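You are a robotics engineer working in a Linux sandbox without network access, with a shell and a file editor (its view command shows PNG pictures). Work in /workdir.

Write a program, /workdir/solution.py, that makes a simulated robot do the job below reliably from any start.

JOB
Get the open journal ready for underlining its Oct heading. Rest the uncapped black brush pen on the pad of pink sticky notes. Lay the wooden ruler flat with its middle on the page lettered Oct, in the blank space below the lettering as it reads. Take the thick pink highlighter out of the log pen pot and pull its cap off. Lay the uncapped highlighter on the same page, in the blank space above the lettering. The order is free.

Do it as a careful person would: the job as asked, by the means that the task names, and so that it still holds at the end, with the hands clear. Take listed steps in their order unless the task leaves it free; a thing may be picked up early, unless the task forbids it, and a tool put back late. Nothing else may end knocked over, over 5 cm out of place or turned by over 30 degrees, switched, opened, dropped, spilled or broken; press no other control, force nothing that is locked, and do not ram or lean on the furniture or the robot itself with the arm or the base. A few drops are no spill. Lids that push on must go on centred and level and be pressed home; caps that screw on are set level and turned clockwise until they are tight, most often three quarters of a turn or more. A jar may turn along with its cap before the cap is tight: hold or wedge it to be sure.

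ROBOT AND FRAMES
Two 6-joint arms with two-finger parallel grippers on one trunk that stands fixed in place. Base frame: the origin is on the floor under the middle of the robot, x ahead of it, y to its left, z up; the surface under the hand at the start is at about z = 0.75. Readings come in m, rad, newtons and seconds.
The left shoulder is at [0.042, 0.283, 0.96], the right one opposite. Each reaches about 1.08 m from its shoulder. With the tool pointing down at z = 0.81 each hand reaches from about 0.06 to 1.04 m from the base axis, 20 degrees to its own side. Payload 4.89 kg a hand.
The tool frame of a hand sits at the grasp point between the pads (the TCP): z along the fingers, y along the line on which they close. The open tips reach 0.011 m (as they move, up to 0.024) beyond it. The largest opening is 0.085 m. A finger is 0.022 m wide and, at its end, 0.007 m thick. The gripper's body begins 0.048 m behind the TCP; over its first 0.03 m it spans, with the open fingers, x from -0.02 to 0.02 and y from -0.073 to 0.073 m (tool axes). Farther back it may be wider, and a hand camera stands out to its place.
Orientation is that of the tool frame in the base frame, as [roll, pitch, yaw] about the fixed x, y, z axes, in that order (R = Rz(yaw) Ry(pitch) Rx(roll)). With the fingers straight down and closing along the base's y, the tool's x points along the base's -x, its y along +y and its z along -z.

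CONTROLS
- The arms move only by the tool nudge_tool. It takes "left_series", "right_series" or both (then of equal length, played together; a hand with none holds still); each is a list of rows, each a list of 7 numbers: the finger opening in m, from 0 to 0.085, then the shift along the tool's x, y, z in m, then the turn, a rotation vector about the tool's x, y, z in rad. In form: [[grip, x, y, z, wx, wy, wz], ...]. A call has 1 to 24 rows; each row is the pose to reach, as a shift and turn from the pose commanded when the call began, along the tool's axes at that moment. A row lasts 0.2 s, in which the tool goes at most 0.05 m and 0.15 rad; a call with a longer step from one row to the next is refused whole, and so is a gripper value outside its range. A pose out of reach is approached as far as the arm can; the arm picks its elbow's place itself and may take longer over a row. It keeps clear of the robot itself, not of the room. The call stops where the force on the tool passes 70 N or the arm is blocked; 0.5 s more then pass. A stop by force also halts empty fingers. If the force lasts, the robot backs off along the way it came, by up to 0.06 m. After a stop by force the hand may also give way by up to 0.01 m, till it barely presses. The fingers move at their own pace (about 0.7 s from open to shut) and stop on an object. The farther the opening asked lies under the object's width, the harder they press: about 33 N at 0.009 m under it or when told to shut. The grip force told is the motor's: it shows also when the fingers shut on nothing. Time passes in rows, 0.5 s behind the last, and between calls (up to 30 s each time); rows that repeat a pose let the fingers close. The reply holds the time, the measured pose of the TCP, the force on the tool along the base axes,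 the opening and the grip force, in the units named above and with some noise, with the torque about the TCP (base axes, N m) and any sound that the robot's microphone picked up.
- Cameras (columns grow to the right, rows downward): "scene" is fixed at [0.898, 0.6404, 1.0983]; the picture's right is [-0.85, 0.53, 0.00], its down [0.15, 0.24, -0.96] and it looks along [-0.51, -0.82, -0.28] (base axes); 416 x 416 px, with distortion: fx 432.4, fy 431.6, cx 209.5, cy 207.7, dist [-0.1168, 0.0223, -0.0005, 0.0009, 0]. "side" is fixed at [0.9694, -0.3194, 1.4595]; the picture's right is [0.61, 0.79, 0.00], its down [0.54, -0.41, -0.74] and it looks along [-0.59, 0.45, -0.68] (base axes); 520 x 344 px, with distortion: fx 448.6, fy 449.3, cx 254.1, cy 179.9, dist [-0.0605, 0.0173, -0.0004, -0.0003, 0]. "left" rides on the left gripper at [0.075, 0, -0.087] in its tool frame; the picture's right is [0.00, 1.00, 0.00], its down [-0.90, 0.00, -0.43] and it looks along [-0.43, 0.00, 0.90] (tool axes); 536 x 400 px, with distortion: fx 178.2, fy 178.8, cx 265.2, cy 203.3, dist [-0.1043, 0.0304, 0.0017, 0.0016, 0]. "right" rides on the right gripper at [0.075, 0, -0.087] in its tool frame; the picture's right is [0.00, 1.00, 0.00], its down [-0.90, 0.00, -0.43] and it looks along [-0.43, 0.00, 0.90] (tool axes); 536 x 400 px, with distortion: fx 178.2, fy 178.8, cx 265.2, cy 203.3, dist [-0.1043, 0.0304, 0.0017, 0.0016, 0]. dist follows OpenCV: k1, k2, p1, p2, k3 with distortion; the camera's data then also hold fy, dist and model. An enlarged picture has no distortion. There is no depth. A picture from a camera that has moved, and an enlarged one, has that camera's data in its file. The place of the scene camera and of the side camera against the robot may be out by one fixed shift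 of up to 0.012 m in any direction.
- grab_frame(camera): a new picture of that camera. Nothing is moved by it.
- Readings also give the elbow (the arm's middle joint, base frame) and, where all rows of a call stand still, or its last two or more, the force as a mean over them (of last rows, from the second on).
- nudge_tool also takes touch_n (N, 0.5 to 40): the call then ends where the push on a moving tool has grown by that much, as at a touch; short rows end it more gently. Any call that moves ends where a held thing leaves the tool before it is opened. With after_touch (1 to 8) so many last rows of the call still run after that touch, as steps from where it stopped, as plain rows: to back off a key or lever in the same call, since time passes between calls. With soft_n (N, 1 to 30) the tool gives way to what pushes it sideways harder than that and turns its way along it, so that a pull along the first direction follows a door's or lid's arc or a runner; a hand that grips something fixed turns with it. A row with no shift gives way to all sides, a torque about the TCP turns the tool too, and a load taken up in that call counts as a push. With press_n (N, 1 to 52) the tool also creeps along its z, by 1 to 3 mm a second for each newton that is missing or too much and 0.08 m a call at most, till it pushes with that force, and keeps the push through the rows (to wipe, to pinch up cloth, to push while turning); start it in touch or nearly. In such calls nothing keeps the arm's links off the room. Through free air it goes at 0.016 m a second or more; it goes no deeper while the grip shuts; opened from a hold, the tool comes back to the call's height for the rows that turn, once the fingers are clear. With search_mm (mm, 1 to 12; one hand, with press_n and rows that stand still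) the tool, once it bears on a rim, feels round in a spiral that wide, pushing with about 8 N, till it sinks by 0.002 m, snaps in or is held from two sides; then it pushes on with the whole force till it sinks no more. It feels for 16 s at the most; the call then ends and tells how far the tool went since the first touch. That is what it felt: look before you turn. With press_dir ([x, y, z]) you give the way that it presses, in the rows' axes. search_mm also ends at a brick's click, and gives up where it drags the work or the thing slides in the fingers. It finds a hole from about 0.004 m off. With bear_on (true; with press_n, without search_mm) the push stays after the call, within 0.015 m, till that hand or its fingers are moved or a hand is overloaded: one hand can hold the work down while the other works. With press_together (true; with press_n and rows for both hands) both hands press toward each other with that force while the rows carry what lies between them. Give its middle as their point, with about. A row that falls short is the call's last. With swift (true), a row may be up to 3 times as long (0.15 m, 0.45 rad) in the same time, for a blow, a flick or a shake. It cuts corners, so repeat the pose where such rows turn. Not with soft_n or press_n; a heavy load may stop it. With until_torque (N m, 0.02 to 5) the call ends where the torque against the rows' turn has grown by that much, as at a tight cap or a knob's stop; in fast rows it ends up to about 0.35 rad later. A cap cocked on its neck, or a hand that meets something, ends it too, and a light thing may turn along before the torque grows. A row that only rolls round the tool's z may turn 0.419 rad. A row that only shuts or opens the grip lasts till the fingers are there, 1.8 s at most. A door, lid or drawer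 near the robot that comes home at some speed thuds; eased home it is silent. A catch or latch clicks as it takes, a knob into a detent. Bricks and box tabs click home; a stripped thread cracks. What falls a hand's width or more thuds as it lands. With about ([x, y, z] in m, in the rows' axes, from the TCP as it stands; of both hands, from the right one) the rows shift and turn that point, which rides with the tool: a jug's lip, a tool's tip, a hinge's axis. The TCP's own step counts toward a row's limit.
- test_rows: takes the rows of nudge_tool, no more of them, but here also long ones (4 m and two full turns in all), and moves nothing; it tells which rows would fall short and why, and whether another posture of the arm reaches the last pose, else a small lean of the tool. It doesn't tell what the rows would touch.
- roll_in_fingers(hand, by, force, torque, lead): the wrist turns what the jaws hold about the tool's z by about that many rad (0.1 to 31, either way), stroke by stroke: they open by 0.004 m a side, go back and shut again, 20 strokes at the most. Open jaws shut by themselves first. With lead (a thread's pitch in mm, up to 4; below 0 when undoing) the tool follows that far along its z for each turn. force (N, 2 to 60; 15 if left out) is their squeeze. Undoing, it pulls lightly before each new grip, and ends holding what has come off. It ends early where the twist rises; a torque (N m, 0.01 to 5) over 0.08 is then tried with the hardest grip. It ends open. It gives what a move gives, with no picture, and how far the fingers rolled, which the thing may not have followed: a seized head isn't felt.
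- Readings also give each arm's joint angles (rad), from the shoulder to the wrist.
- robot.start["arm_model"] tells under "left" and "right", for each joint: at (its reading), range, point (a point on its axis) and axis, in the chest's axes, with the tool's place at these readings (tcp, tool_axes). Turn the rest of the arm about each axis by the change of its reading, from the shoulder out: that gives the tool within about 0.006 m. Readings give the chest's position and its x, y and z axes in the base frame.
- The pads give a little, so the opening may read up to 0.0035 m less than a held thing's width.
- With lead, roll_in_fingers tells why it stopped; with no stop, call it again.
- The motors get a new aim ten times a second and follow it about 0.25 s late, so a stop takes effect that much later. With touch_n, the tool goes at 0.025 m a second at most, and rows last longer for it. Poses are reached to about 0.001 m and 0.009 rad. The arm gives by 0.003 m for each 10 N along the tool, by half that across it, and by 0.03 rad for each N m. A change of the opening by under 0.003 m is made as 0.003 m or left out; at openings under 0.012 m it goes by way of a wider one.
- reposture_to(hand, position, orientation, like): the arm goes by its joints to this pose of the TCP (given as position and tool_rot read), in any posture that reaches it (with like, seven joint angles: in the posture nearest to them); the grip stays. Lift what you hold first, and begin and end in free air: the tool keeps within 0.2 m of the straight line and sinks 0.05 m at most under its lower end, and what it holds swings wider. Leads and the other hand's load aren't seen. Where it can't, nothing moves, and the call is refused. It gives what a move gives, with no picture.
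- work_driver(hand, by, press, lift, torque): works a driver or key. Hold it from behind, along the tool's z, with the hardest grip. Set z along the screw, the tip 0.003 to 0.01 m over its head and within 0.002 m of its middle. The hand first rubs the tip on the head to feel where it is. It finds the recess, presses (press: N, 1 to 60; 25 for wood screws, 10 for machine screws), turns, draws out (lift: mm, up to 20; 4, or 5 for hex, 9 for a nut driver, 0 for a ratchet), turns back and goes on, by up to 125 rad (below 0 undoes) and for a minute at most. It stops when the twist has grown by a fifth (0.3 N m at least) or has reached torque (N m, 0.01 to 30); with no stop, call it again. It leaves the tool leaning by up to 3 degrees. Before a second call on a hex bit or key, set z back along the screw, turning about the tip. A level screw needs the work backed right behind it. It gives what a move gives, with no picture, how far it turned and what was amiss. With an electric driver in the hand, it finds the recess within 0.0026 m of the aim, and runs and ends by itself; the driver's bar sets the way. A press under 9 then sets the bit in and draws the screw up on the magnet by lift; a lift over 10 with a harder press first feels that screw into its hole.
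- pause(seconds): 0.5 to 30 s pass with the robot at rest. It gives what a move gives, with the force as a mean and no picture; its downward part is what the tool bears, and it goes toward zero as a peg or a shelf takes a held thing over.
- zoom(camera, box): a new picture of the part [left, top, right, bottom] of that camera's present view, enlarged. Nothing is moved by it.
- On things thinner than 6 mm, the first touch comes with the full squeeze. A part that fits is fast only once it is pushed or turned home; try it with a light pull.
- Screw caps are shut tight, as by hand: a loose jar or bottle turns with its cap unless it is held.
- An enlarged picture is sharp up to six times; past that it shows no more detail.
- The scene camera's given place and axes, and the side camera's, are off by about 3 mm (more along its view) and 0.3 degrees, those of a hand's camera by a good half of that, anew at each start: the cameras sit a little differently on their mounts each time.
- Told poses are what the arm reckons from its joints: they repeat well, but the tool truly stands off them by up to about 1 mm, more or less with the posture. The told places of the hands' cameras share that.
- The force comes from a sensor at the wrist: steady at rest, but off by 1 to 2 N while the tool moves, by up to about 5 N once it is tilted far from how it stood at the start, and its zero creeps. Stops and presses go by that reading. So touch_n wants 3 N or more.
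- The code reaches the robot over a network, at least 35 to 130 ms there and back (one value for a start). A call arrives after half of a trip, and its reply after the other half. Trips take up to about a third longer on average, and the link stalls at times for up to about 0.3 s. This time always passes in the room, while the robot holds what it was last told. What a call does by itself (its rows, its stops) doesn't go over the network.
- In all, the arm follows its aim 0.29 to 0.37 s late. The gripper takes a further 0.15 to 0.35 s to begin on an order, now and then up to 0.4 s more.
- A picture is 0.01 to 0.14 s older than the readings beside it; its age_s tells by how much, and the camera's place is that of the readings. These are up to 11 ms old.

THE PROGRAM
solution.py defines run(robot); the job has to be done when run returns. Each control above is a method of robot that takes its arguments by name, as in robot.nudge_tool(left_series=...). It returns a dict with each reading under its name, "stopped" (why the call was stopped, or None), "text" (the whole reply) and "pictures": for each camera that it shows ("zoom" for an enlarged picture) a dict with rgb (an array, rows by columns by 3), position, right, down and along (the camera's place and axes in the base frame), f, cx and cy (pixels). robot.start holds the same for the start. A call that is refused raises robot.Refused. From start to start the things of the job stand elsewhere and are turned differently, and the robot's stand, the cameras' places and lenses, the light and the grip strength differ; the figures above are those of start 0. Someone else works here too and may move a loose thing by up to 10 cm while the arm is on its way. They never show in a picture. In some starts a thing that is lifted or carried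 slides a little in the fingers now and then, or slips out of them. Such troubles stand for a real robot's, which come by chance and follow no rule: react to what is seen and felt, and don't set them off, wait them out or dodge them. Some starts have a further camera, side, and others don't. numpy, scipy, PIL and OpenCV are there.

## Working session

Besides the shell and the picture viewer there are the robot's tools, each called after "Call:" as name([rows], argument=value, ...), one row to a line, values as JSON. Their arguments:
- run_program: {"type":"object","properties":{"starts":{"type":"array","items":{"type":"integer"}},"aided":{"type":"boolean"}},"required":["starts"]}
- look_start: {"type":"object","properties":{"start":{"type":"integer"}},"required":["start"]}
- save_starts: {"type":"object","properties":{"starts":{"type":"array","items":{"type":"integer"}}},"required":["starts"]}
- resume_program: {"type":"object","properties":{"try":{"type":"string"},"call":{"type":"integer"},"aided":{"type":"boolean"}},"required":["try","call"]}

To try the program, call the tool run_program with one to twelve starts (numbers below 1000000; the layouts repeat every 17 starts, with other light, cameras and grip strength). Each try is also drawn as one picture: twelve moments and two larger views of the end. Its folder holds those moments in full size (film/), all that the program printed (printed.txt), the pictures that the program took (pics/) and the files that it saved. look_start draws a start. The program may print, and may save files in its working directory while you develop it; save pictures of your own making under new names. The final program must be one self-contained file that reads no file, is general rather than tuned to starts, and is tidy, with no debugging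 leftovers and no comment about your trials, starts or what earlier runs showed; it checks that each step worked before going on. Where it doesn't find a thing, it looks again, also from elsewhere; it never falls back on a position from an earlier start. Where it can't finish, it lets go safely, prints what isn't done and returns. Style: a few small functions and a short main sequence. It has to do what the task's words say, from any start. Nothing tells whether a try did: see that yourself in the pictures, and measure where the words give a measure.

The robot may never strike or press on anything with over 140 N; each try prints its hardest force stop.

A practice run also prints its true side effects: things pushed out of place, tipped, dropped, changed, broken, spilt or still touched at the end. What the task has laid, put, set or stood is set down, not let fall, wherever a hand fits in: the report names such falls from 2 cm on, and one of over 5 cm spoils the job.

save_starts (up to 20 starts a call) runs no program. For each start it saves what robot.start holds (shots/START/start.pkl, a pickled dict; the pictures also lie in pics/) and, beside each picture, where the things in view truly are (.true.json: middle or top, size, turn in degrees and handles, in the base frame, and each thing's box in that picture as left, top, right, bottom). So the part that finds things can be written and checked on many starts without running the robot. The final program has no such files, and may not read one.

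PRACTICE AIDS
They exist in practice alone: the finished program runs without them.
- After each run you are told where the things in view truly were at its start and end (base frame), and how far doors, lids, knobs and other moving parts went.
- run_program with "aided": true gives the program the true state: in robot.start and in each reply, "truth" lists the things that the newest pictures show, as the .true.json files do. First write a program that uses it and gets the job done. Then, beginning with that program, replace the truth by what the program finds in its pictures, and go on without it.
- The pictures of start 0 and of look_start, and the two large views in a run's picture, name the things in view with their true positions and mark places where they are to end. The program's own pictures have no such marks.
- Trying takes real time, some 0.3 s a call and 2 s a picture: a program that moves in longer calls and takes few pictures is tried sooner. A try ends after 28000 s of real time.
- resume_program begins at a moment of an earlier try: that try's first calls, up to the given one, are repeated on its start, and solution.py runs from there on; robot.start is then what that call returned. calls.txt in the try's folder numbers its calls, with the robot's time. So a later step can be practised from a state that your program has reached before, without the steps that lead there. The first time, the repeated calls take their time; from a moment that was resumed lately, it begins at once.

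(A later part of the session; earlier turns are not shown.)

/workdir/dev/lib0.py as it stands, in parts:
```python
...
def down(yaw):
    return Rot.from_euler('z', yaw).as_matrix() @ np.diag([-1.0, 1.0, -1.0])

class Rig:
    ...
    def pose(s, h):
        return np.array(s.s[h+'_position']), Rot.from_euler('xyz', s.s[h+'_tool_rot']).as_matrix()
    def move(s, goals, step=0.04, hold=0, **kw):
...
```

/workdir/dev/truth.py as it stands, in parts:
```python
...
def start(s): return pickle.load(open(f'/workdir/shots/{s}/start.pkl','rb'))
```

View /workdir/dev/v.png

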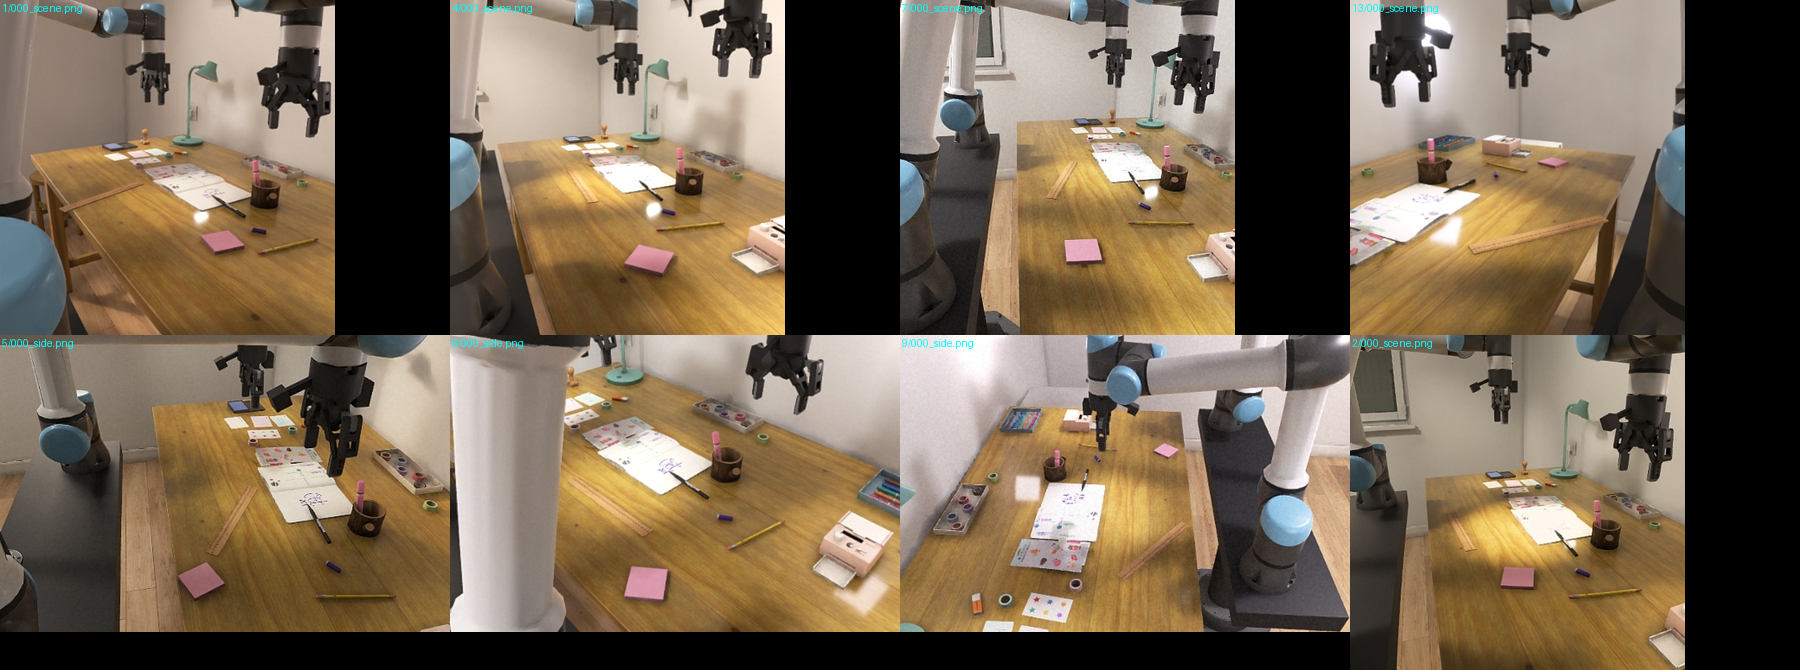

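```bash
cd /workdir; cat dev/lib0.py > solution.py; cat >> solution.py <<'E'

T = {}
def see(g, cam, box=None):
    r = g.r.grab_frame(camera=cam) if box is None else g.r.zoom(camera=cam, box=box)
    for t in r['truth']: T[t['name']] = t
    return r
def show(g, tag, names=()):
    s = g.s
    print(tag, s['time'], s['stopped'], '| L', s['left_position'], s['left_force'], s['left_gripper_width'], s['left_gripper_force'], '| R', s['right_position'], s['right_force'], s['right_gripper_width'], s['right_gripper_force'], [ (k,v) for k,v in s.items() if 'sound' in k or 'heard' in k])
    for t in s.get('truth', []):
        if t['name'] in names: print('      ', t['name'], t.get('centre'), t.get('yaw'), t.get('tilt'), t.get('foot_top_z'))
PARK = {'left': [0.45, 0.38, 1.03], 'right': [0.45, -0.38, 1.03]}
PEN, PAD, RUL, HL, CAP = 'purple-ink brush pen', 'sticky notes', 'ruler', 'pink highlighter', 'pink highlighter cap'
def up(g, h, d, w=None, **k):
    return g.move({h: (g.pose(h)[0] + [0, 0, d], None, w)}, **k)
def run(robot):
    g = Rig(robot)
    for t in robot.start['truth']: T[t['name']] = t
    c = np.array(T[PEN]['centre'])
    g.move({'left': (PARK['left'], down(0), None), 'right': ([c[0], c[1], 0.90], down(np.pi/2), 0.085)})
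    see(g, 'right'); c = np.array(T[PEN]['centre']); c[1] -= 0.004
    g.move({'right': ([c[0], c[1], 0.80], down(np.pi/2), 0.034)}); show(g, 'pen above', [PEN]); see(g, 'right')
    g.move({'right': ([c[0], c[1], 0.77], down(np.pi/2), 0.034)}, step=0.003, touch_n=4); show(g, 'pen touch', [PEN])
    up(g, 'right', 0.0025)
    g.s = robot.nudge_tool(right_series=[[0.0] * 7]); g.grip['right'] = 0; show(g, 'pen shut', [PEN])
    up(g, 'right', 0.04); see(g, 'right'); up(g, 'right', 0.001); show(g, 'pen up', [PEN])
    p = np.array(T[PAD]['centre'])
    g.move({'right': ([p[0], p[1], 0.815], down(np.pi/2), None)}); see(g, 'right'); p = np.array(T[PAD]['centre'])
    g.move({'right': ([p[0], p[1], 0.80], down(np.pi/2), None)})
    up(g, 'right', -0.03, step=0.002, touch_n=3); show(g, 'pen down', [PEN, PAD])
    g.s = robot.nudge_tool(right_series=[[0.015] + [0.0] * 6]); show(g, 'pen loose', [PEN, PAD])
    g.s = robot.nudge_tool(right_series=[[0.03] + [0.0] * 6]); show(g, 'pen open', [PEN, PAD])
    up(g, 'right', 0.1, 0.03); see(g, 'right'); up(g, 'right', 0.02); show(g, 'pen left', [PEN, PAD])
    # ruler
    for z in (0.95, 0.82):
        c = np.array(T[RUL]['centre']); a = (np.radians(T[RUL]['yaw']) + 0.75 * np.pi) % np.pi - 0.75 * np.pi
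        g.move({'right': (PARK['right'], down(0), 0.085), 'left': ([c[0], c[1], z], down(a), 0.085)}); see(g, 'left')
    c = np.array(T[RUL]['centre']); a = (np.radians(T[RUL]['yaw']) + 0.75 * np.pi) % np.pi - 0.75 * np.pi
    g.move({'left': ([c[0], c[1], 0.785], down(a), 0.046)}, hold=3)
    up(g, 'left', -0.02, step=0.002, touch_n=4); show(g, 'ruler touch', [RUL])
    up(g, 'left', 0.0017); show(g, 'ruler back', [RUL])
    g.s = robot.nudge_tool(left_series=[[0.024] + [0.0] * 6]); g.grip['left'] = 0.024; show(g, 'ruler shut', [RUL])
    up(g, 'left', 0.04); see(g, 'left'); up(g, 'left', 0.001); show(g, 'ruler up', [RUL])
    f = np.array(T['october page foot space']['top'])
    g.move({'left': (None, down(-np.pi / 2), None)})
    g.move({'left': ([f[0], f[1], 0.81], down(-np.pi / 2), None)}); see(g, 'left')
    up(g, 'left', -0.04, step=0.002, touch_n=3); show(g, 'ruler down', [RUL])
    g.s = robot.nudge_tool(left_series=[[0.044] + [0.0] * 6]); show(g, 'ruler open', [RUL])
    up(g, 'left', 0.15, 0.044); see(g, 'left'); up(g, 'left', 0.02); show(g, 'ruler left', [RUL])
    see(g, 'scene', [90, 230, 330, 410])
    # highlighter
    h = np.array(T[HL]['centre'])
    g.move({'left': (PARK['left'], down(0), 0.085), 'right': ([h[0], h[1], 0.98], down(0), 0.085)}); see(g, 'right')
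    h = np.array(T[HL]['centre']); c = np.array(T[CAP]['centre']); ax = (c - h) / np.linalg.norm(c - h)
    R = Rot.align_vectors([-ax], [[0, 0, -1]])[0].as_matrix() @ down(np.radians(77))
    top = c + 0.016 * ax
    g.move({'right': (top + 0.05 * ax, R, 0.045)}); see(g, 'right')
    g.move({'right': (top, R, 0.045)}, step=0.015); see(g, 'right')
    g.s = robot.nudge_tool(right_series=[[0.0] * 7]); g.grip['right'] = 0; show(g, 'cap shut', [HL, CAP])
    g.move({'right': (top + 0.085 * ax, R, None)}, step=0.02); show(g, 'hl out', [HL, CAP]); see(g, 'right')
    Rr = Rot.from_euler('x', np.pi / 4).as_matrix() @ down(0)
    Rl = Rot.from_euler('x', -np.pi / 4).as_matrix() @ down(-np.pi / 2)
    M = np.array([0.52, 0.0, 0.85])
    g.move({'right': ([0.58, -0.04, 0.96], down(0), None)})
    g.move({'right': (M - 0.065 * Rr[:, 2], Rr, None), 'left': (M - 0.16 * Rl[:, 2], Rl, 0.05)}); show(g, 'V', [HL, CAP]); print(g.s['text'])
    g.move({'left': (M - 0.07 * Rl[:, 2], Rl, 0.05)})
    see(g, 'left'); see(g, 'right'); see(g, 'scene')
    g.move({'left': (M - 0.014 * Rl[:, 2], Rl, 0.05)}, step=0.015); show(g, 'V in', [HL, CAP])
    g.s = robot.nudge_tool(left_series=[[0.0] * 7]); g.grip['left'] = 0; show(g, 'barrel shut', [HL, CAP]); see(g, 'side')
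    for i in range(8):
        g.move({'right': (g.pose('right')[0] - 0.004 * Rr[:, 2], None, None)}, step=0.002); show(g, 'pull', [HL, CAP])
    g.move({'right': (g.pose('right')[0] - 0.03 * Rr[:, 2], None, None)}, step=0.01); show(g, 'pulled', [HL, CAP])
    see(g, 'left'); see(g, 'right'); see(g, 'side')
    f = np.array(T['october page heading space']['top'])
    g.move({'right': ([0.52, -0.3, 0.85], down(0), None), 'left': ([0.6, f[1], 0.84], down(-np.pi / 2), None)})
    g.move({'right': ([0.52, -0.3, 0.80], down(0), None), 'left': ([f[0], f[1], 0.80], down(-np.pi / 2), None)}); see(g, 'left')
    up(g, 'left', -0.03, step=0.002, touch_n=3); show(g, 'hl down', [HL])
    g.s = robot.nudge_tool(left_series=[[0.02] + [0.0] * 6]); show(g, 'hl loose', [HL])
    g.s = robot.nudge_tool(left_series=[[0.04] + [0.0] * 6]); show(g, 'hl open', [HL])
    up(g, 'left', 0.12, 0.04); see(g, 'left')
    up(g, 'right', -0.03, step=0.002, touch_n=3); show(g, 'cap down', [HL, CAP])
    g.s = robot.nudge_tool(right_series=[[0.04] + [0.0] * 6]); show(g, 'cap open', [HL, CAP])
    up(g, 'right', 0.12, 0.04); see(g, 'right')
    g.s = robot.pause(seconds=10); see(g, 'side'); g.s = robot.pause(seconds=1); show(g, 'end', [HL, CAP, PEN, RUL])
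E
cp solution.py dev/mech1.py
```

```text
(no output)
```

Call:
run_program(starts=[0], aided=true)

```text
start 0: the program ran to its end; ended at 108 s after 84 calls; force stops 0; side effects: none; picture: runs/003_start0/film.png
truly, at the start (base frame, m): purple-ink brush pen middle [0.628, 0.042, 0.761], turned -1.0 degrees; sticky notes middle [0.479, -0.021, 0.755], turned 26.0 degrees; ruler middle [0.366, 0.023, 0.751], turned -85.0 degrees; october page foot space top [0.592, 0.13, 0.757], turned -90.0 degrees; pink highlighter middle [0.73, 0.027, 0.818], turned 77.0 degrees; october page heading space top [0.728, 0.13, 0.757], turned -90.0 degrees; striped planet sticker middle [0.571, 0.229, 0.766], turned -90.0 degrees; coral sunburst sticker middle [0.569, 0.255, 0.766], turned -90.0 degrees; pencil middle [0.61, -0.2, 0.754], turned -12.0 degrees; slim teal star sticker middle [0.59, 0.242, 0.766], turned -90.0 degrees; thermal printer design dial middle [0.679, -0.352, 0.807], turned to -0.0 degrees (shut -45.0, open 45.0); purple pen cap middle [0.601, -0.112, 0.755], turned 32.0 degrees; tracker page fold middle [0.656, 0.241, 0.766], turned to -0.6 degrees (shut 0.0, open 60.0); pink highlighter cap middle [0.725, 0.035, 0.866], turned 77.0 degrees; tracker page fold middle [0.656, 0.217, 0.764], turned to 0.0 degrees (shut 0.0, open 60.0); tracker page middle [0.656, 0.205, 0.761], turned to -0.3 degrees (shut 0.0, open 124.0)
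truly, at the end (base frame, m): purple-ink brush pen middle [0.48, -0.016, 0.765], turned 0.0 degrees; sticky notes middle [0.479, -0.021, 0.755], turned 26.0 degrees; ruler middle [0.593, 0.129, 0.759], turned -90.0 degrees; october page foot space top [0.592, 0.13, 0.757], turned -90.0 degrees; pink highlighter middle [0.726, 0.131, 0.765], turned 0.0 degrees; october page heading space top [0.728, 0.13, 0.757], turned -90.0 degrees; pink highlighter cap middle [0.52, -0.3, 0.766], turned 18.0 degrees; october page middle [0.655, 0.129, 0.757], turned to -0.0 degrees (shut 0.0, open 178.0); blank page middle [0.655, 0.129, 0.756], turned to -0.0 degrees (shut 0.0, open 178.0); bullet journal middle [0.655, 0.13, 0.753], turned -90.0 degrees; tracker page middle [0.656, 0.206, 0.758], turned to -28.0 degrees (shut 0.0, open 124.0); log pen pot middle [0.748, -0.002, 0.782], turned -90.0 degrees; tracker page fold middle [0.656, 0.218, 0.758], turned to 14.5 degrees (shut 0.0, open 60.0); thermal printer design dial middle [0.679, -0.352, 0.807], turned to -0.0 degrees (shut -45.0, open 45.0); tracker page fold middle [0.656, 0.243, 0.757], turned to 13.0 degrees (shut 0.0, open 60.0); pencil middle [0.61, -0.2, 0.754], turned -12.0 degrees
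truly, parts that move: thermal printer design dial turns from -45 (shut) to 45 (open) degrees: -0 at the start, -0 to -0 on the way, -0 at the end; tracker page fold turns from 0 (shut) to 60 (open) degrees: -0.6 at the start, -0.6 to -0.6 on the way, -0.6 at the end; tracker page fold turns from 0 (shut) to 60 (open) degrees: 0 at the start, 0 to 0 on the way, 0 at the end; tracker page turns from 0 (shut) to 124 (open) degrees: -0.3 at the start, -34.5 to -0.3 on the way, -28 at the end; october page turns from 0 (shut) to 178 (open) degrees: -0 at the start, -0 to -0 on the way, -0 at the end; sticker pack end flap turns from 0 (shut) to 178 (open) degrees: -0 at the start, -0 to -0 on the way, -0 at the end; tracker page fold turns from 0 (shut) to 60 (open) degrees: 0 at the start, 0 to 14.8 on the way, 14.8 at the end; blank page turns from 0 (shut) to 178 (open) degrees: -0 at the start, -0 to -0 on the way, -0 at the end
0 45 [0.802, 0.897]
       pink highlighter cap [0.52, -0.054, 0.905] 13.0 45 [0.885, 0.924]
pull 77.1 None | L [0.5205, 0.0097, 0.8603] [0.1, 0.6, 0.9] 0.016 33.3 | R [0.52, -0.0683, 0.9184] [-0.6, 0.2, -1.8] 0.0168 32.9 []
       pink highlighter [0.521, 0.001, 0.85] 0.0 45 [0.802, 0.897]
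       pink highlighter cap [0.52, -0.057, 0.907] 13.0 45 [0.888, 0.927]
pulled 78.4 None | L [0.5205, 0.0097, 0.8602] [0.2, 0.2, 0.8] 0.016 33.4 | R [0.5196, -0.0889, 0.9398] [-1.1, -0.4, -2.1] 0.0168 33.1 []
       pink highlighter [0.521, 0.001, 0.85] 0.0 45 [0.802, 0.897]
       pink highlighter cap [0.52, -0.077, 0.929] 13.0 45 [0.909, 0.948]
hl down 85.2 stopped in row 13 (left hand): the force on the tool changed by as much as was asked; the commanded pose now lies on the row's line, as far along as the tool got | L [0.7281, 0.13, 0.7811] [0.0, 0.1, 2.1] 0.016 33.0 | R [0.52, -0.3002, 0.8] [0.2, -0.6, 0.0] 0.0168 32.9 []
       pink highlighter [0.728, 0.131, 0.768] 0.0 91 [0.759, 0.777]
hl loose 87.0 None | L [0.7281, 0.13, 0.7811] [0.0, 0.2, 1.5] 0.0195 0.1 | R [0.52, -0.3002, 0.8] [-0.1, -0.6, -0.1] 0.0168 32.6 []
       pink highlighter [0.726, 0.131, 0.765] 0.0 90 [0.755, 0.775]
hl open 88.3 None | L [0.7281, 0.1299, 0.7811] [0.2, 0.3, 1.4] 0.0397 0.1 | R [0.52, -0.3002, 0.8] [0.2, -0.6, 0.1] 0.0168 33.0 []
       pink highlighter [0.726, 0.131, 0.765] 0.0 90 [0.755, 0.775]
cap down 92.6 stopped in row 12 (right hand): the force on the tool changed by as much as was asked; the commanded pose now lies on the row's line, as far along as the tool got | L [0.7278, 0.1301, 0.9008] [0.3, -0.1, 0.1] 0.0397 0.1 | R [0.5199, -0.3001, 0.7816] [0.1, -0.4, 1.1] 0.0168 31.9 []
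       pink highlighter [0.726, 0.131, 0.765] 0.0 90 [0.755, 0.775]
       pink highlighter cap [0.52, -0.3, 0.766] 18.0 0 [0.75, 0.782]
cap open 94.1 None | L [0.7278, 0.1301, 0.9008] [0.0, -0.1, 0.1] 0.0397 0.0 | R [0.5198, -0.3001, 0.7816] [0.3, -0.7, 0.4] 0.0397 0.1 []
       pink highlighter [0.726, 0.131, 0.765] 0.0 90 [0.755, 0.775]
       pink highlighter cap [0.52, -0.3, 0.766] 18.0 0 [0.75, 0.782]
end 107.6 None | L [0.7278, 0.13, 0.9008] [-0.2, -0.1, 0.3] 0.0397 0.0 | R [0.5205, -0.3002, 0.9021] [0.2, -0.3, -1.0] 0.04 0.0 []
       purple-ink brush pen [0.48, -0.016, 0.765] 0.0 90 [0.759, 0.772]
       ruler [0.593, 0.129, 0.759] -90.0 1 [0.756, 0.762]
       pink highlighter [0.726, 0.131, 0.765] 0.0 90 [0.755, 0.775]
       pink highlighter cap [0.52, -0.3, 0.766] 18.0 0 [0.75, 0.782]
```

```bash
cd /workdir; sed -e 's/the force on the tool changed.*tool got/TOUCH/' runs/003_start0/printed.txt | grep -v -e moment -e chest -e elbow | head -92 | cut -c1-190
```

```text
pen above 4.5 None | L [0.4497, 0.3801, 1.03] [0.3, -0.1, 0.6] 0.0851 0.0 | R [0.6281, 0.0378, 0.8005] [0.6, -0.2, 0.9] 0.0339 0.1 []
       purple-ink brush pen [0.628, 0.042, 0.761] -1.0 86 [0.749, 0.773]
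pen touch 7.5 stopped in row 11 (right hand): TOUCH | L [0.4497, 0.3801, 1.03] [0.5, -0.5, 0.6] 0.0851 0.0 | R [0.6284, 0.0375, 0.773] [-0.3, -0.2, 0.8] 0.0339 0.0 []
       purple-ink brush pen [0.628, 0.042, 0.761] -1.0 86 [0.749, 0.773]
pen shut 9.9 None | L [0.4497, 0.3801, 1.03] [0.5, -0.3, 0.9] 0.0851 0.1 | R [0.6285, 0.0375, 0.7751] [0.3, -0.3, -0.1] 0.0099 32.7 []
       purple-ink brush pen [0.628, 0.042, 0.761] 0.0 86 [0.749, 0.773]
pen up 12.0 None | L [0.4497, 0.3801, 1.03] [0.5, -0.1, 0.7] 0.0851 0.1 | R [0.628, 0.0374, 0.8167] [0.1, -0.8, -0.4] 0.0099 32.5 []
       purple-ink brush pen [0.628, 0.042, 0.802] -1.0 86 [0.79, 0.814]
pen down 17.4 stopped in row 11 (right hand): TOUCH | L [0.4497, 0.3801, 1.03] [0.3, -0.1, 0.6] 0.0851 0.1 | R [0.4795, -0.021, 0.7839] [0.2, 0.1, 0.4] 0.0099 32.9 []
       purple-ink brush pen [0.48, -0.017, 0.77] -1.0 86 [0.758, 0.782]
       sticky notes [0.479, -0.021, 0.755] 26.0 0 [0.75, 0.76]
pen loose 18.7 None | L [0.4497, 0.3801, 1.03] [0.3, -0.1, 0.7] 0.0851 0.1 | R [0.4795, -0.021, 0.784] [0.0, -0.1, 0.2] 0.0147 0.0 []
       purple-ink brush pen [0.48, -0.016, 0.765] 0.0 90 [0.759, 0.772]
       sticky notes [0.479, -0.021, 0.755] 26.0 0 [0.75, 0.76]
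pen open 20.0 None | L [0.4497, 0.3801, 1.03] [0.5, 0.0, 0.6] 0.0851 0.0 | R [0.4795, -0.021, 0.7839] [0.0, 0.0, 0.3] 0.0301 0.0 []
       purple-ink brush pen [0.48, -0.016, 0.765] 0.0 90 [0.759, 0.772]
       sticky notes [0.479, -0.021, 0.755] 26.0 0 [0.75, 0.76]
pen left 22.3 None | L [0.4497, 0.3801, 1.03] [0.3, -0.5, 0.7] 0.0851 0.2 | R [0.4796, -0.0211, 0.9042] [0.0, -0.1, -0.9] 0.0301 0.1 []
       purple-ink brush pen [0.48, -0.016, 0.765] 0.0 90 [0.759, 0.772]
       sticky notes [0.479, -0.021, 0.755] 26.0 0 [0.75, 0.76]
ruler touch 31.2 stopped in row 10 (left hand): TOUCH | L [0.3661, 0.0235, 0.7714] [-0.1, 0.0, 1.3] 0.0464 0.0 | R [0.4502, -0.3804, 1.0295] [0.0, -0.1, -0.3] 0.0851 0.1 []
       ruler [0.366, 0.023, 0.751] -85.0 0 [0.75, 0.753]
ruler back 32.1 None | L [0.366, 0.0233, 0.7729] [-0.2, 0.2, 1.0] 0.0464 0.0 | R [0.4501, -0.3804, 1.0295] [-0.1, 0.0, 0.0] 0.0851 0.0 []
       ruler [0.366, 0.023, 0.751] -85.0 0 [0.75, 0.753]
ruler shut 33.6 None | L [0.3661, 0.0232, 0.7731] [-0.4, 0.2, 1.5] 0.0339 28.1 | R [0.4502, -0.3804, 1.0295] [0.1, 0.0, -0.1] 0.0851 0.1 []
       ruler [0.366, 0.023, 0.752] -85.0 0 [0.75, 0.753]
ruler up 35.7 None | L [0.366, 0.0233, 0.8144] [-0.2, -0.1, -0.3] 0.0339 27.7 | R [0.4502, -0.3804, 1.0295] [-0.1, 0.0, -0.2] 0.0851 0.0 []
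       ruler [0.366, 0.023, 0.793] -85.0 0 [0.791, 0.794]
ruler down 42.9 stopped in row 18 (left hand): TOUCH | L [0.5931, 0.1297, 0.7807] [0.6, -0.2, 1.6] 0.0339 28.7 | R [0.4502, -0.3804, 1.0295] [0.7, -0.3, 0.0] 0.0851 0.1 []
       ruler [0.593, 0.129, 0.759] -90.0 0 [0.757, 0.761]
ruler open 44.2 None | L [0.5931, 0.1297, 0.7807] [0.4, 0.2, 0.9] 0.044 0.0 | R [0.4502, -0.3804, 1.0295] [0.7, -0.5, 0.0] 0.0851 0.0 []
       ruler [0.593, 0.129, 0.759] -90.0 1 [0.756, 0.762]
ruler left 46.6 None | L [0.5927, 0.1294, 0.9507] [-0.2, -0.5, 0.4] 0.044 0.2 | R [0.4501, -0.3804, 1.0295] [0.0, -0.6, 0.3] 0.0851 0.1 []
       ruler [0.593, 0.129, 0.759] -90.0 1 [0.756, 0.762]
cap shut 55.9 None | L [0.4497, 0.3803, 1.0294] [0.1, -0.2, 0.4] 0.0851 0.1 | R [0.7234, 0.0368, 0.8815] [-0.3, 0.1, -0.4] 0.0173 32.7 []
       pink highlighter [0.73, 0.028, 0.818] 77.0 10 [0.757, 0.878]
       pink highlighter cap [0.725, 0.035, 0.866] 77.0 10 [0.848, 0.884]
hl out 57.6 None | L [0.4497, 0.3804, 1.0294] [0.5, -0.6, 0.1] 0.0851 0.1 | R [0.7147, 0.0493, 0.9663] [0.2, -0.5, -0.8] 0.0173 33.0 []
       pink highlighter [0.721, 0.04, 0.902] 77.0 10 [0.842, 0.962]
       pink highlighter cap [0.716, 0.047, 0.95] 77.0 10 [0.932, 0.968]
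V 63.7 None | L [0.5199, 0.1131, 0.9627] [0.1, 0.6, 1.1] 0.0504 0.0 | R [0.5201, -0.0456, 0.8962] [-0.5, -0.5, -1.8] 0.0173 32.8 []
       pink highlighter [0.52, 0.001, 0.85] 0.0 45 [0.802, 0.897]
       pink highlighter cap [0.52, -0.034, 0.885] 0.0 45 [0.867, 0.902]
time: 63.7
left_position: [0.5199, 0.1131, 0.9627]
left_tool_rot: [-3.14, 0.782, 1.576]
left_force: [0.1, 0.6, 1.1]
left_gripper_width: 0.0504
left_gripper_force: 0.0
left_joint angles: [0.005, 0.133, 0.0, 2.122, 2.264, 0.789, -1.559]
right_position: [0.5201, -0.0456, 0.8962]
right_tool_rot: [2.353, 0.003, 3.14]
right_force: [-0.5, -0.5, -1.8]
right_gripper_width: 0.0173
right_gripper_force: 32.8
right_joint angles: [0.147, 0.344, 0.0, 2.133, 2.625, 0.794, 0.206]
left joints allow a turn about the tool's z of: [1.396, -4.538]
right joints allow a turn about the tool's z of: [2.793, -3.142]
V in 66.7 None | L [0.5205, 0.0099, 0.8601] [0.2, 0.9, 1.0] 0.0504 0.1 | R [0.5202, -0.0457, 0.8961] [-0.7, -0.4, -1.9] 0.0173 32.9 []
       pink highlighter [0.52, 0.001, 0.85] 0.0 45 [0.802, 0.897]
       pink highlighter cap [0.52, -0.034, 0.884] 0.0 45 [0.867, 0.902]
barrel shut 68.2 None | L [0.5202, 0.0099, 0.8601] [-0.5, 0.9, 1.1] 0.0163 33.1 | R [0.5203, -0.0457, 0.8962] [0.5, -0.7, -1.9] 0.0173 32.5 []
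       pink highlighter [0.52, 0.001, 0.85] 0.0 45 [0.802, 0.897]
       pink highlighter cap [0.521, -0.034, 0.885] 0.0 45 [0.867, 0.902]
pull 69.3 None | L [0.52, 0.0084, 0.8611] [-1.4, -3.8, 4.1] 0.0163 32.4 | R [0.5204, -0.047, 0.8973] [0.2, 4.2, -5.5] 0.0173 33.0 []
       pink highlighter [0.52, 0.0, 0.851] 0.0 45 [0.803, 0.899]
       pink highlighter cap [0.52, -0.035, 0.886] 0.0 45 [0.868, 0.903]
pull 70.4 None | L [0.52, 0.0069, 0.8628] [-2.0, -7.5, 8.3] 0.0163 32.9 | R [0.5198, -0.0482, 0.8991] [0.5, 8.4, -9.7] 0.0173 33.3 []
       pink highlighter [0.52, -0.002, 0.853] 0.0 45 [0.805, 0.9]
       pink highlighter cap [0.52, -0.037, 0.887] 0.0 45 [0.87, 0.905]
pull 71.5 None | L [0.5206, 0.0098, 0.8602] [0.4, 0.2, 0.9] 0.0163 33.3 | R [0.5202, -0.0538, 0.9043] [-1.6, 0.1, -1.6] 0.0173 32.4 [('heard', 'pop')]
       pink highlighter [0.521, 0.001, 0.85] 0.0 45 [0.802, 0.897]
       pink highlighter cap [0.52, -0.042, 0.893] 0.0 45 [0.875, 0.91]
pull 72.7 None | L [0.5205, 0.0097, 0.8603] [0.1, 0.1, 0.9] 0.0163 33.0 | R [0.5197, -0.0565, 0.9068] [-0.9, 0.3, -2.2] 0.0173 32.5 []
       pink highlighter [0.521, 0.001, 0.85] 0.0 45 [0.802, 0.897]
       pink highlighter cap [0.52, -0.045, 0.895] 0.0 45 [0.878, 0.913]
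pull 73.8 None | L [0.5205, 0.0097, 0.8602] [0.2, 0.1, 0.9] 0.0163 32.7 | R [0.5202, -0.0594, 0.9097] [-1.0, 0.2, -1.9] 0.0173 33.0 []
       pink highlighter [0.521, 0.001, 0.85] 0.0 45 [0.802, 0.897]
       pink highlighter cap [0.52, -0.048, 0.898] 0.0 45 [0.881, 0.916]
pull 74.9 None | L [0.5205, 0.0098, 0.8602] [0.3, 0.4, 0.9] 0.0163 32.8 | R [0.5199, -0.0626, 0.9128] [-0.9, 0.2, -2.0] 0.0173 33.0 []
       pink highlighter [0.521, 0.001, 0.85] 0.0 45 [0.802, 0.897]
       pink highlighter cap [0.52, -0.051, 0.901] 0.0 45 [0.884, 0.919]
pull 76.0 None | L [0.5205, 0.0098, 0.8602] [0.0, 0.3, 1.0] 0.016 32.3 | R [0.5199, -0.0652, 0.9157] [-0.6, 0.0, -1.6] 0.0168 32.9 []
       pink highlighter [0.521, 0.001, 0.85] 0.0 45 [0.802, 0.897]
       pink highlighter cap [0.52, -0.054, 0.905] 13.0 45 [0.885, 0.924]
pull 77.1 None | L [0.5205, 0.0097, 0.8603] [0.1, 0.6, 0.9] 0.016 33.3 | R [0.52, -0.0683, 0.9184] [-0.6, 0.2, -1.8] 0.0168 32.9 []
       pink highlighter [0.521, 0.001, 0.85] 0.0 45 [0.802, 0.897]
       pink highlighter cap [0.52, -0.057, 0.907] 13.0 45 [0.888, 0.927]
pulled 78.4 None | L [0.5205, 0.0097, 0.8602] [0.2, 0.2, 0.8] 0.016 33.4 | R [0.5196, -0.0889, 0.9398] [-1.1, -0.4, -2.1] 0.0168 33.1 []
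       pink highlighter [0.521, 0.001, 0.85] 0.0 45 [0.802, 0.897]
       pink highlighter cap [0.52, -0.077, 0.929] 13.0 45 [0.909, 0.948]
hl down 85.2 stopped in row 13 (left hand): TOUCH | L [0.7281, 0.13, 0.7811] [0.0, 0.1, 2.1] 0.016 33.0 | R [0.52, -0.3002, 0.8] [0.2, -0.6, 0.0] 0.0168 32.9 []
```

View /workdir/runs/003_start0/film.png

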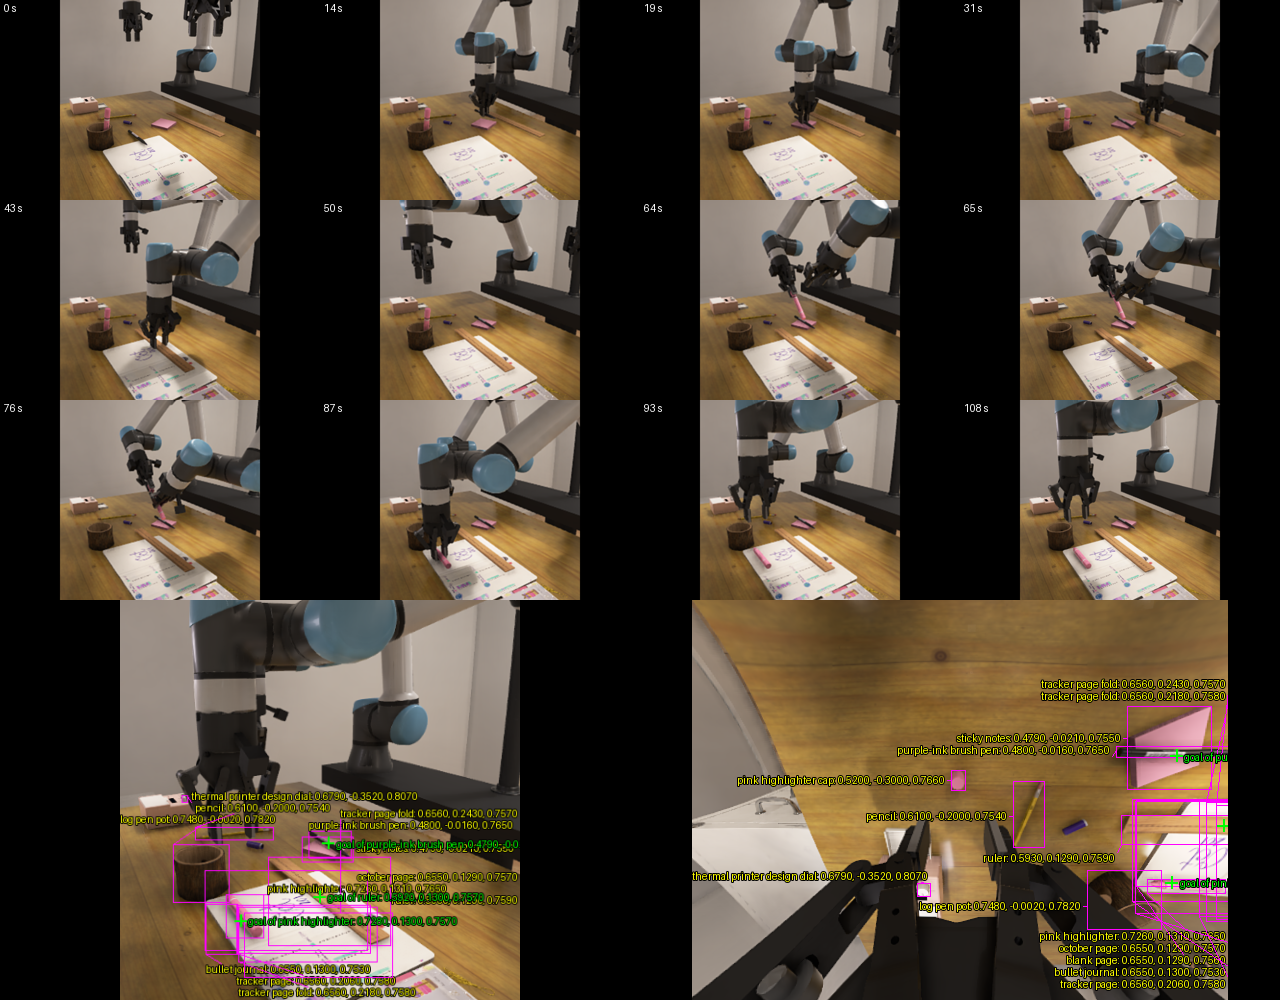

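```bash
cd /workdir; python3 - <<'E'
s=open('dev/mech1.py').read()
s=s.replace("T = {}\n","T = {}\nimport builtins\ndef print(*a):\n    with open('log.txt','a') as f: builtins.print(*a,file=f)\n")
s=s.replace("f = np.array(T['october page foot space']['top'])","f = np.array(T['october page foot space']['top']); f[1] -= 0.032")
s=s.replace("    for t in r['truth']: T[t['name']] = t\n    return r","    for t in r['truth']:\n        o = T.get(t['name'])\n        if o and 'centre' in t and 'fold' not in t['name'] and np.linalg.norm(np.subtract(o['centre'], t['centre'])) > 0.012: print('   CHANGED', g.s['time'], t['name'], o['centre'], t['centre'], o.get('yaw'), t.get('yaw'))\n        T[t['name']] = t\n    return r")
s=s.replace("""    for i in range(8):
        g.move({'right': (g.pose('right')[0] - 0.004 * Rr[:, 2], None, None)}, step=0.002); show(g, 'pull', [HL, CAP])
""","""    for i in range(8):
        g.move({'right': (g.pose('right')[0] - 0.004 * Rr[:, 2], None, None)}, step=0.002); show(g, 'pull', [HL, CAP])
        if g.s.get('heard'): break
""")
s=s.replace("[0.52, -0.3, 0.85]","[h[0]+0.02, h[1]-0.16, 0.9]").replace("[0.52, -0.3, 0.80]","[h[0]+0.02, h[1]-0.16, 0.80]")
open('solution.py','w').write(s); open('dev/mech2.py','w').write(s)
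E
```

```text
(no output)
```

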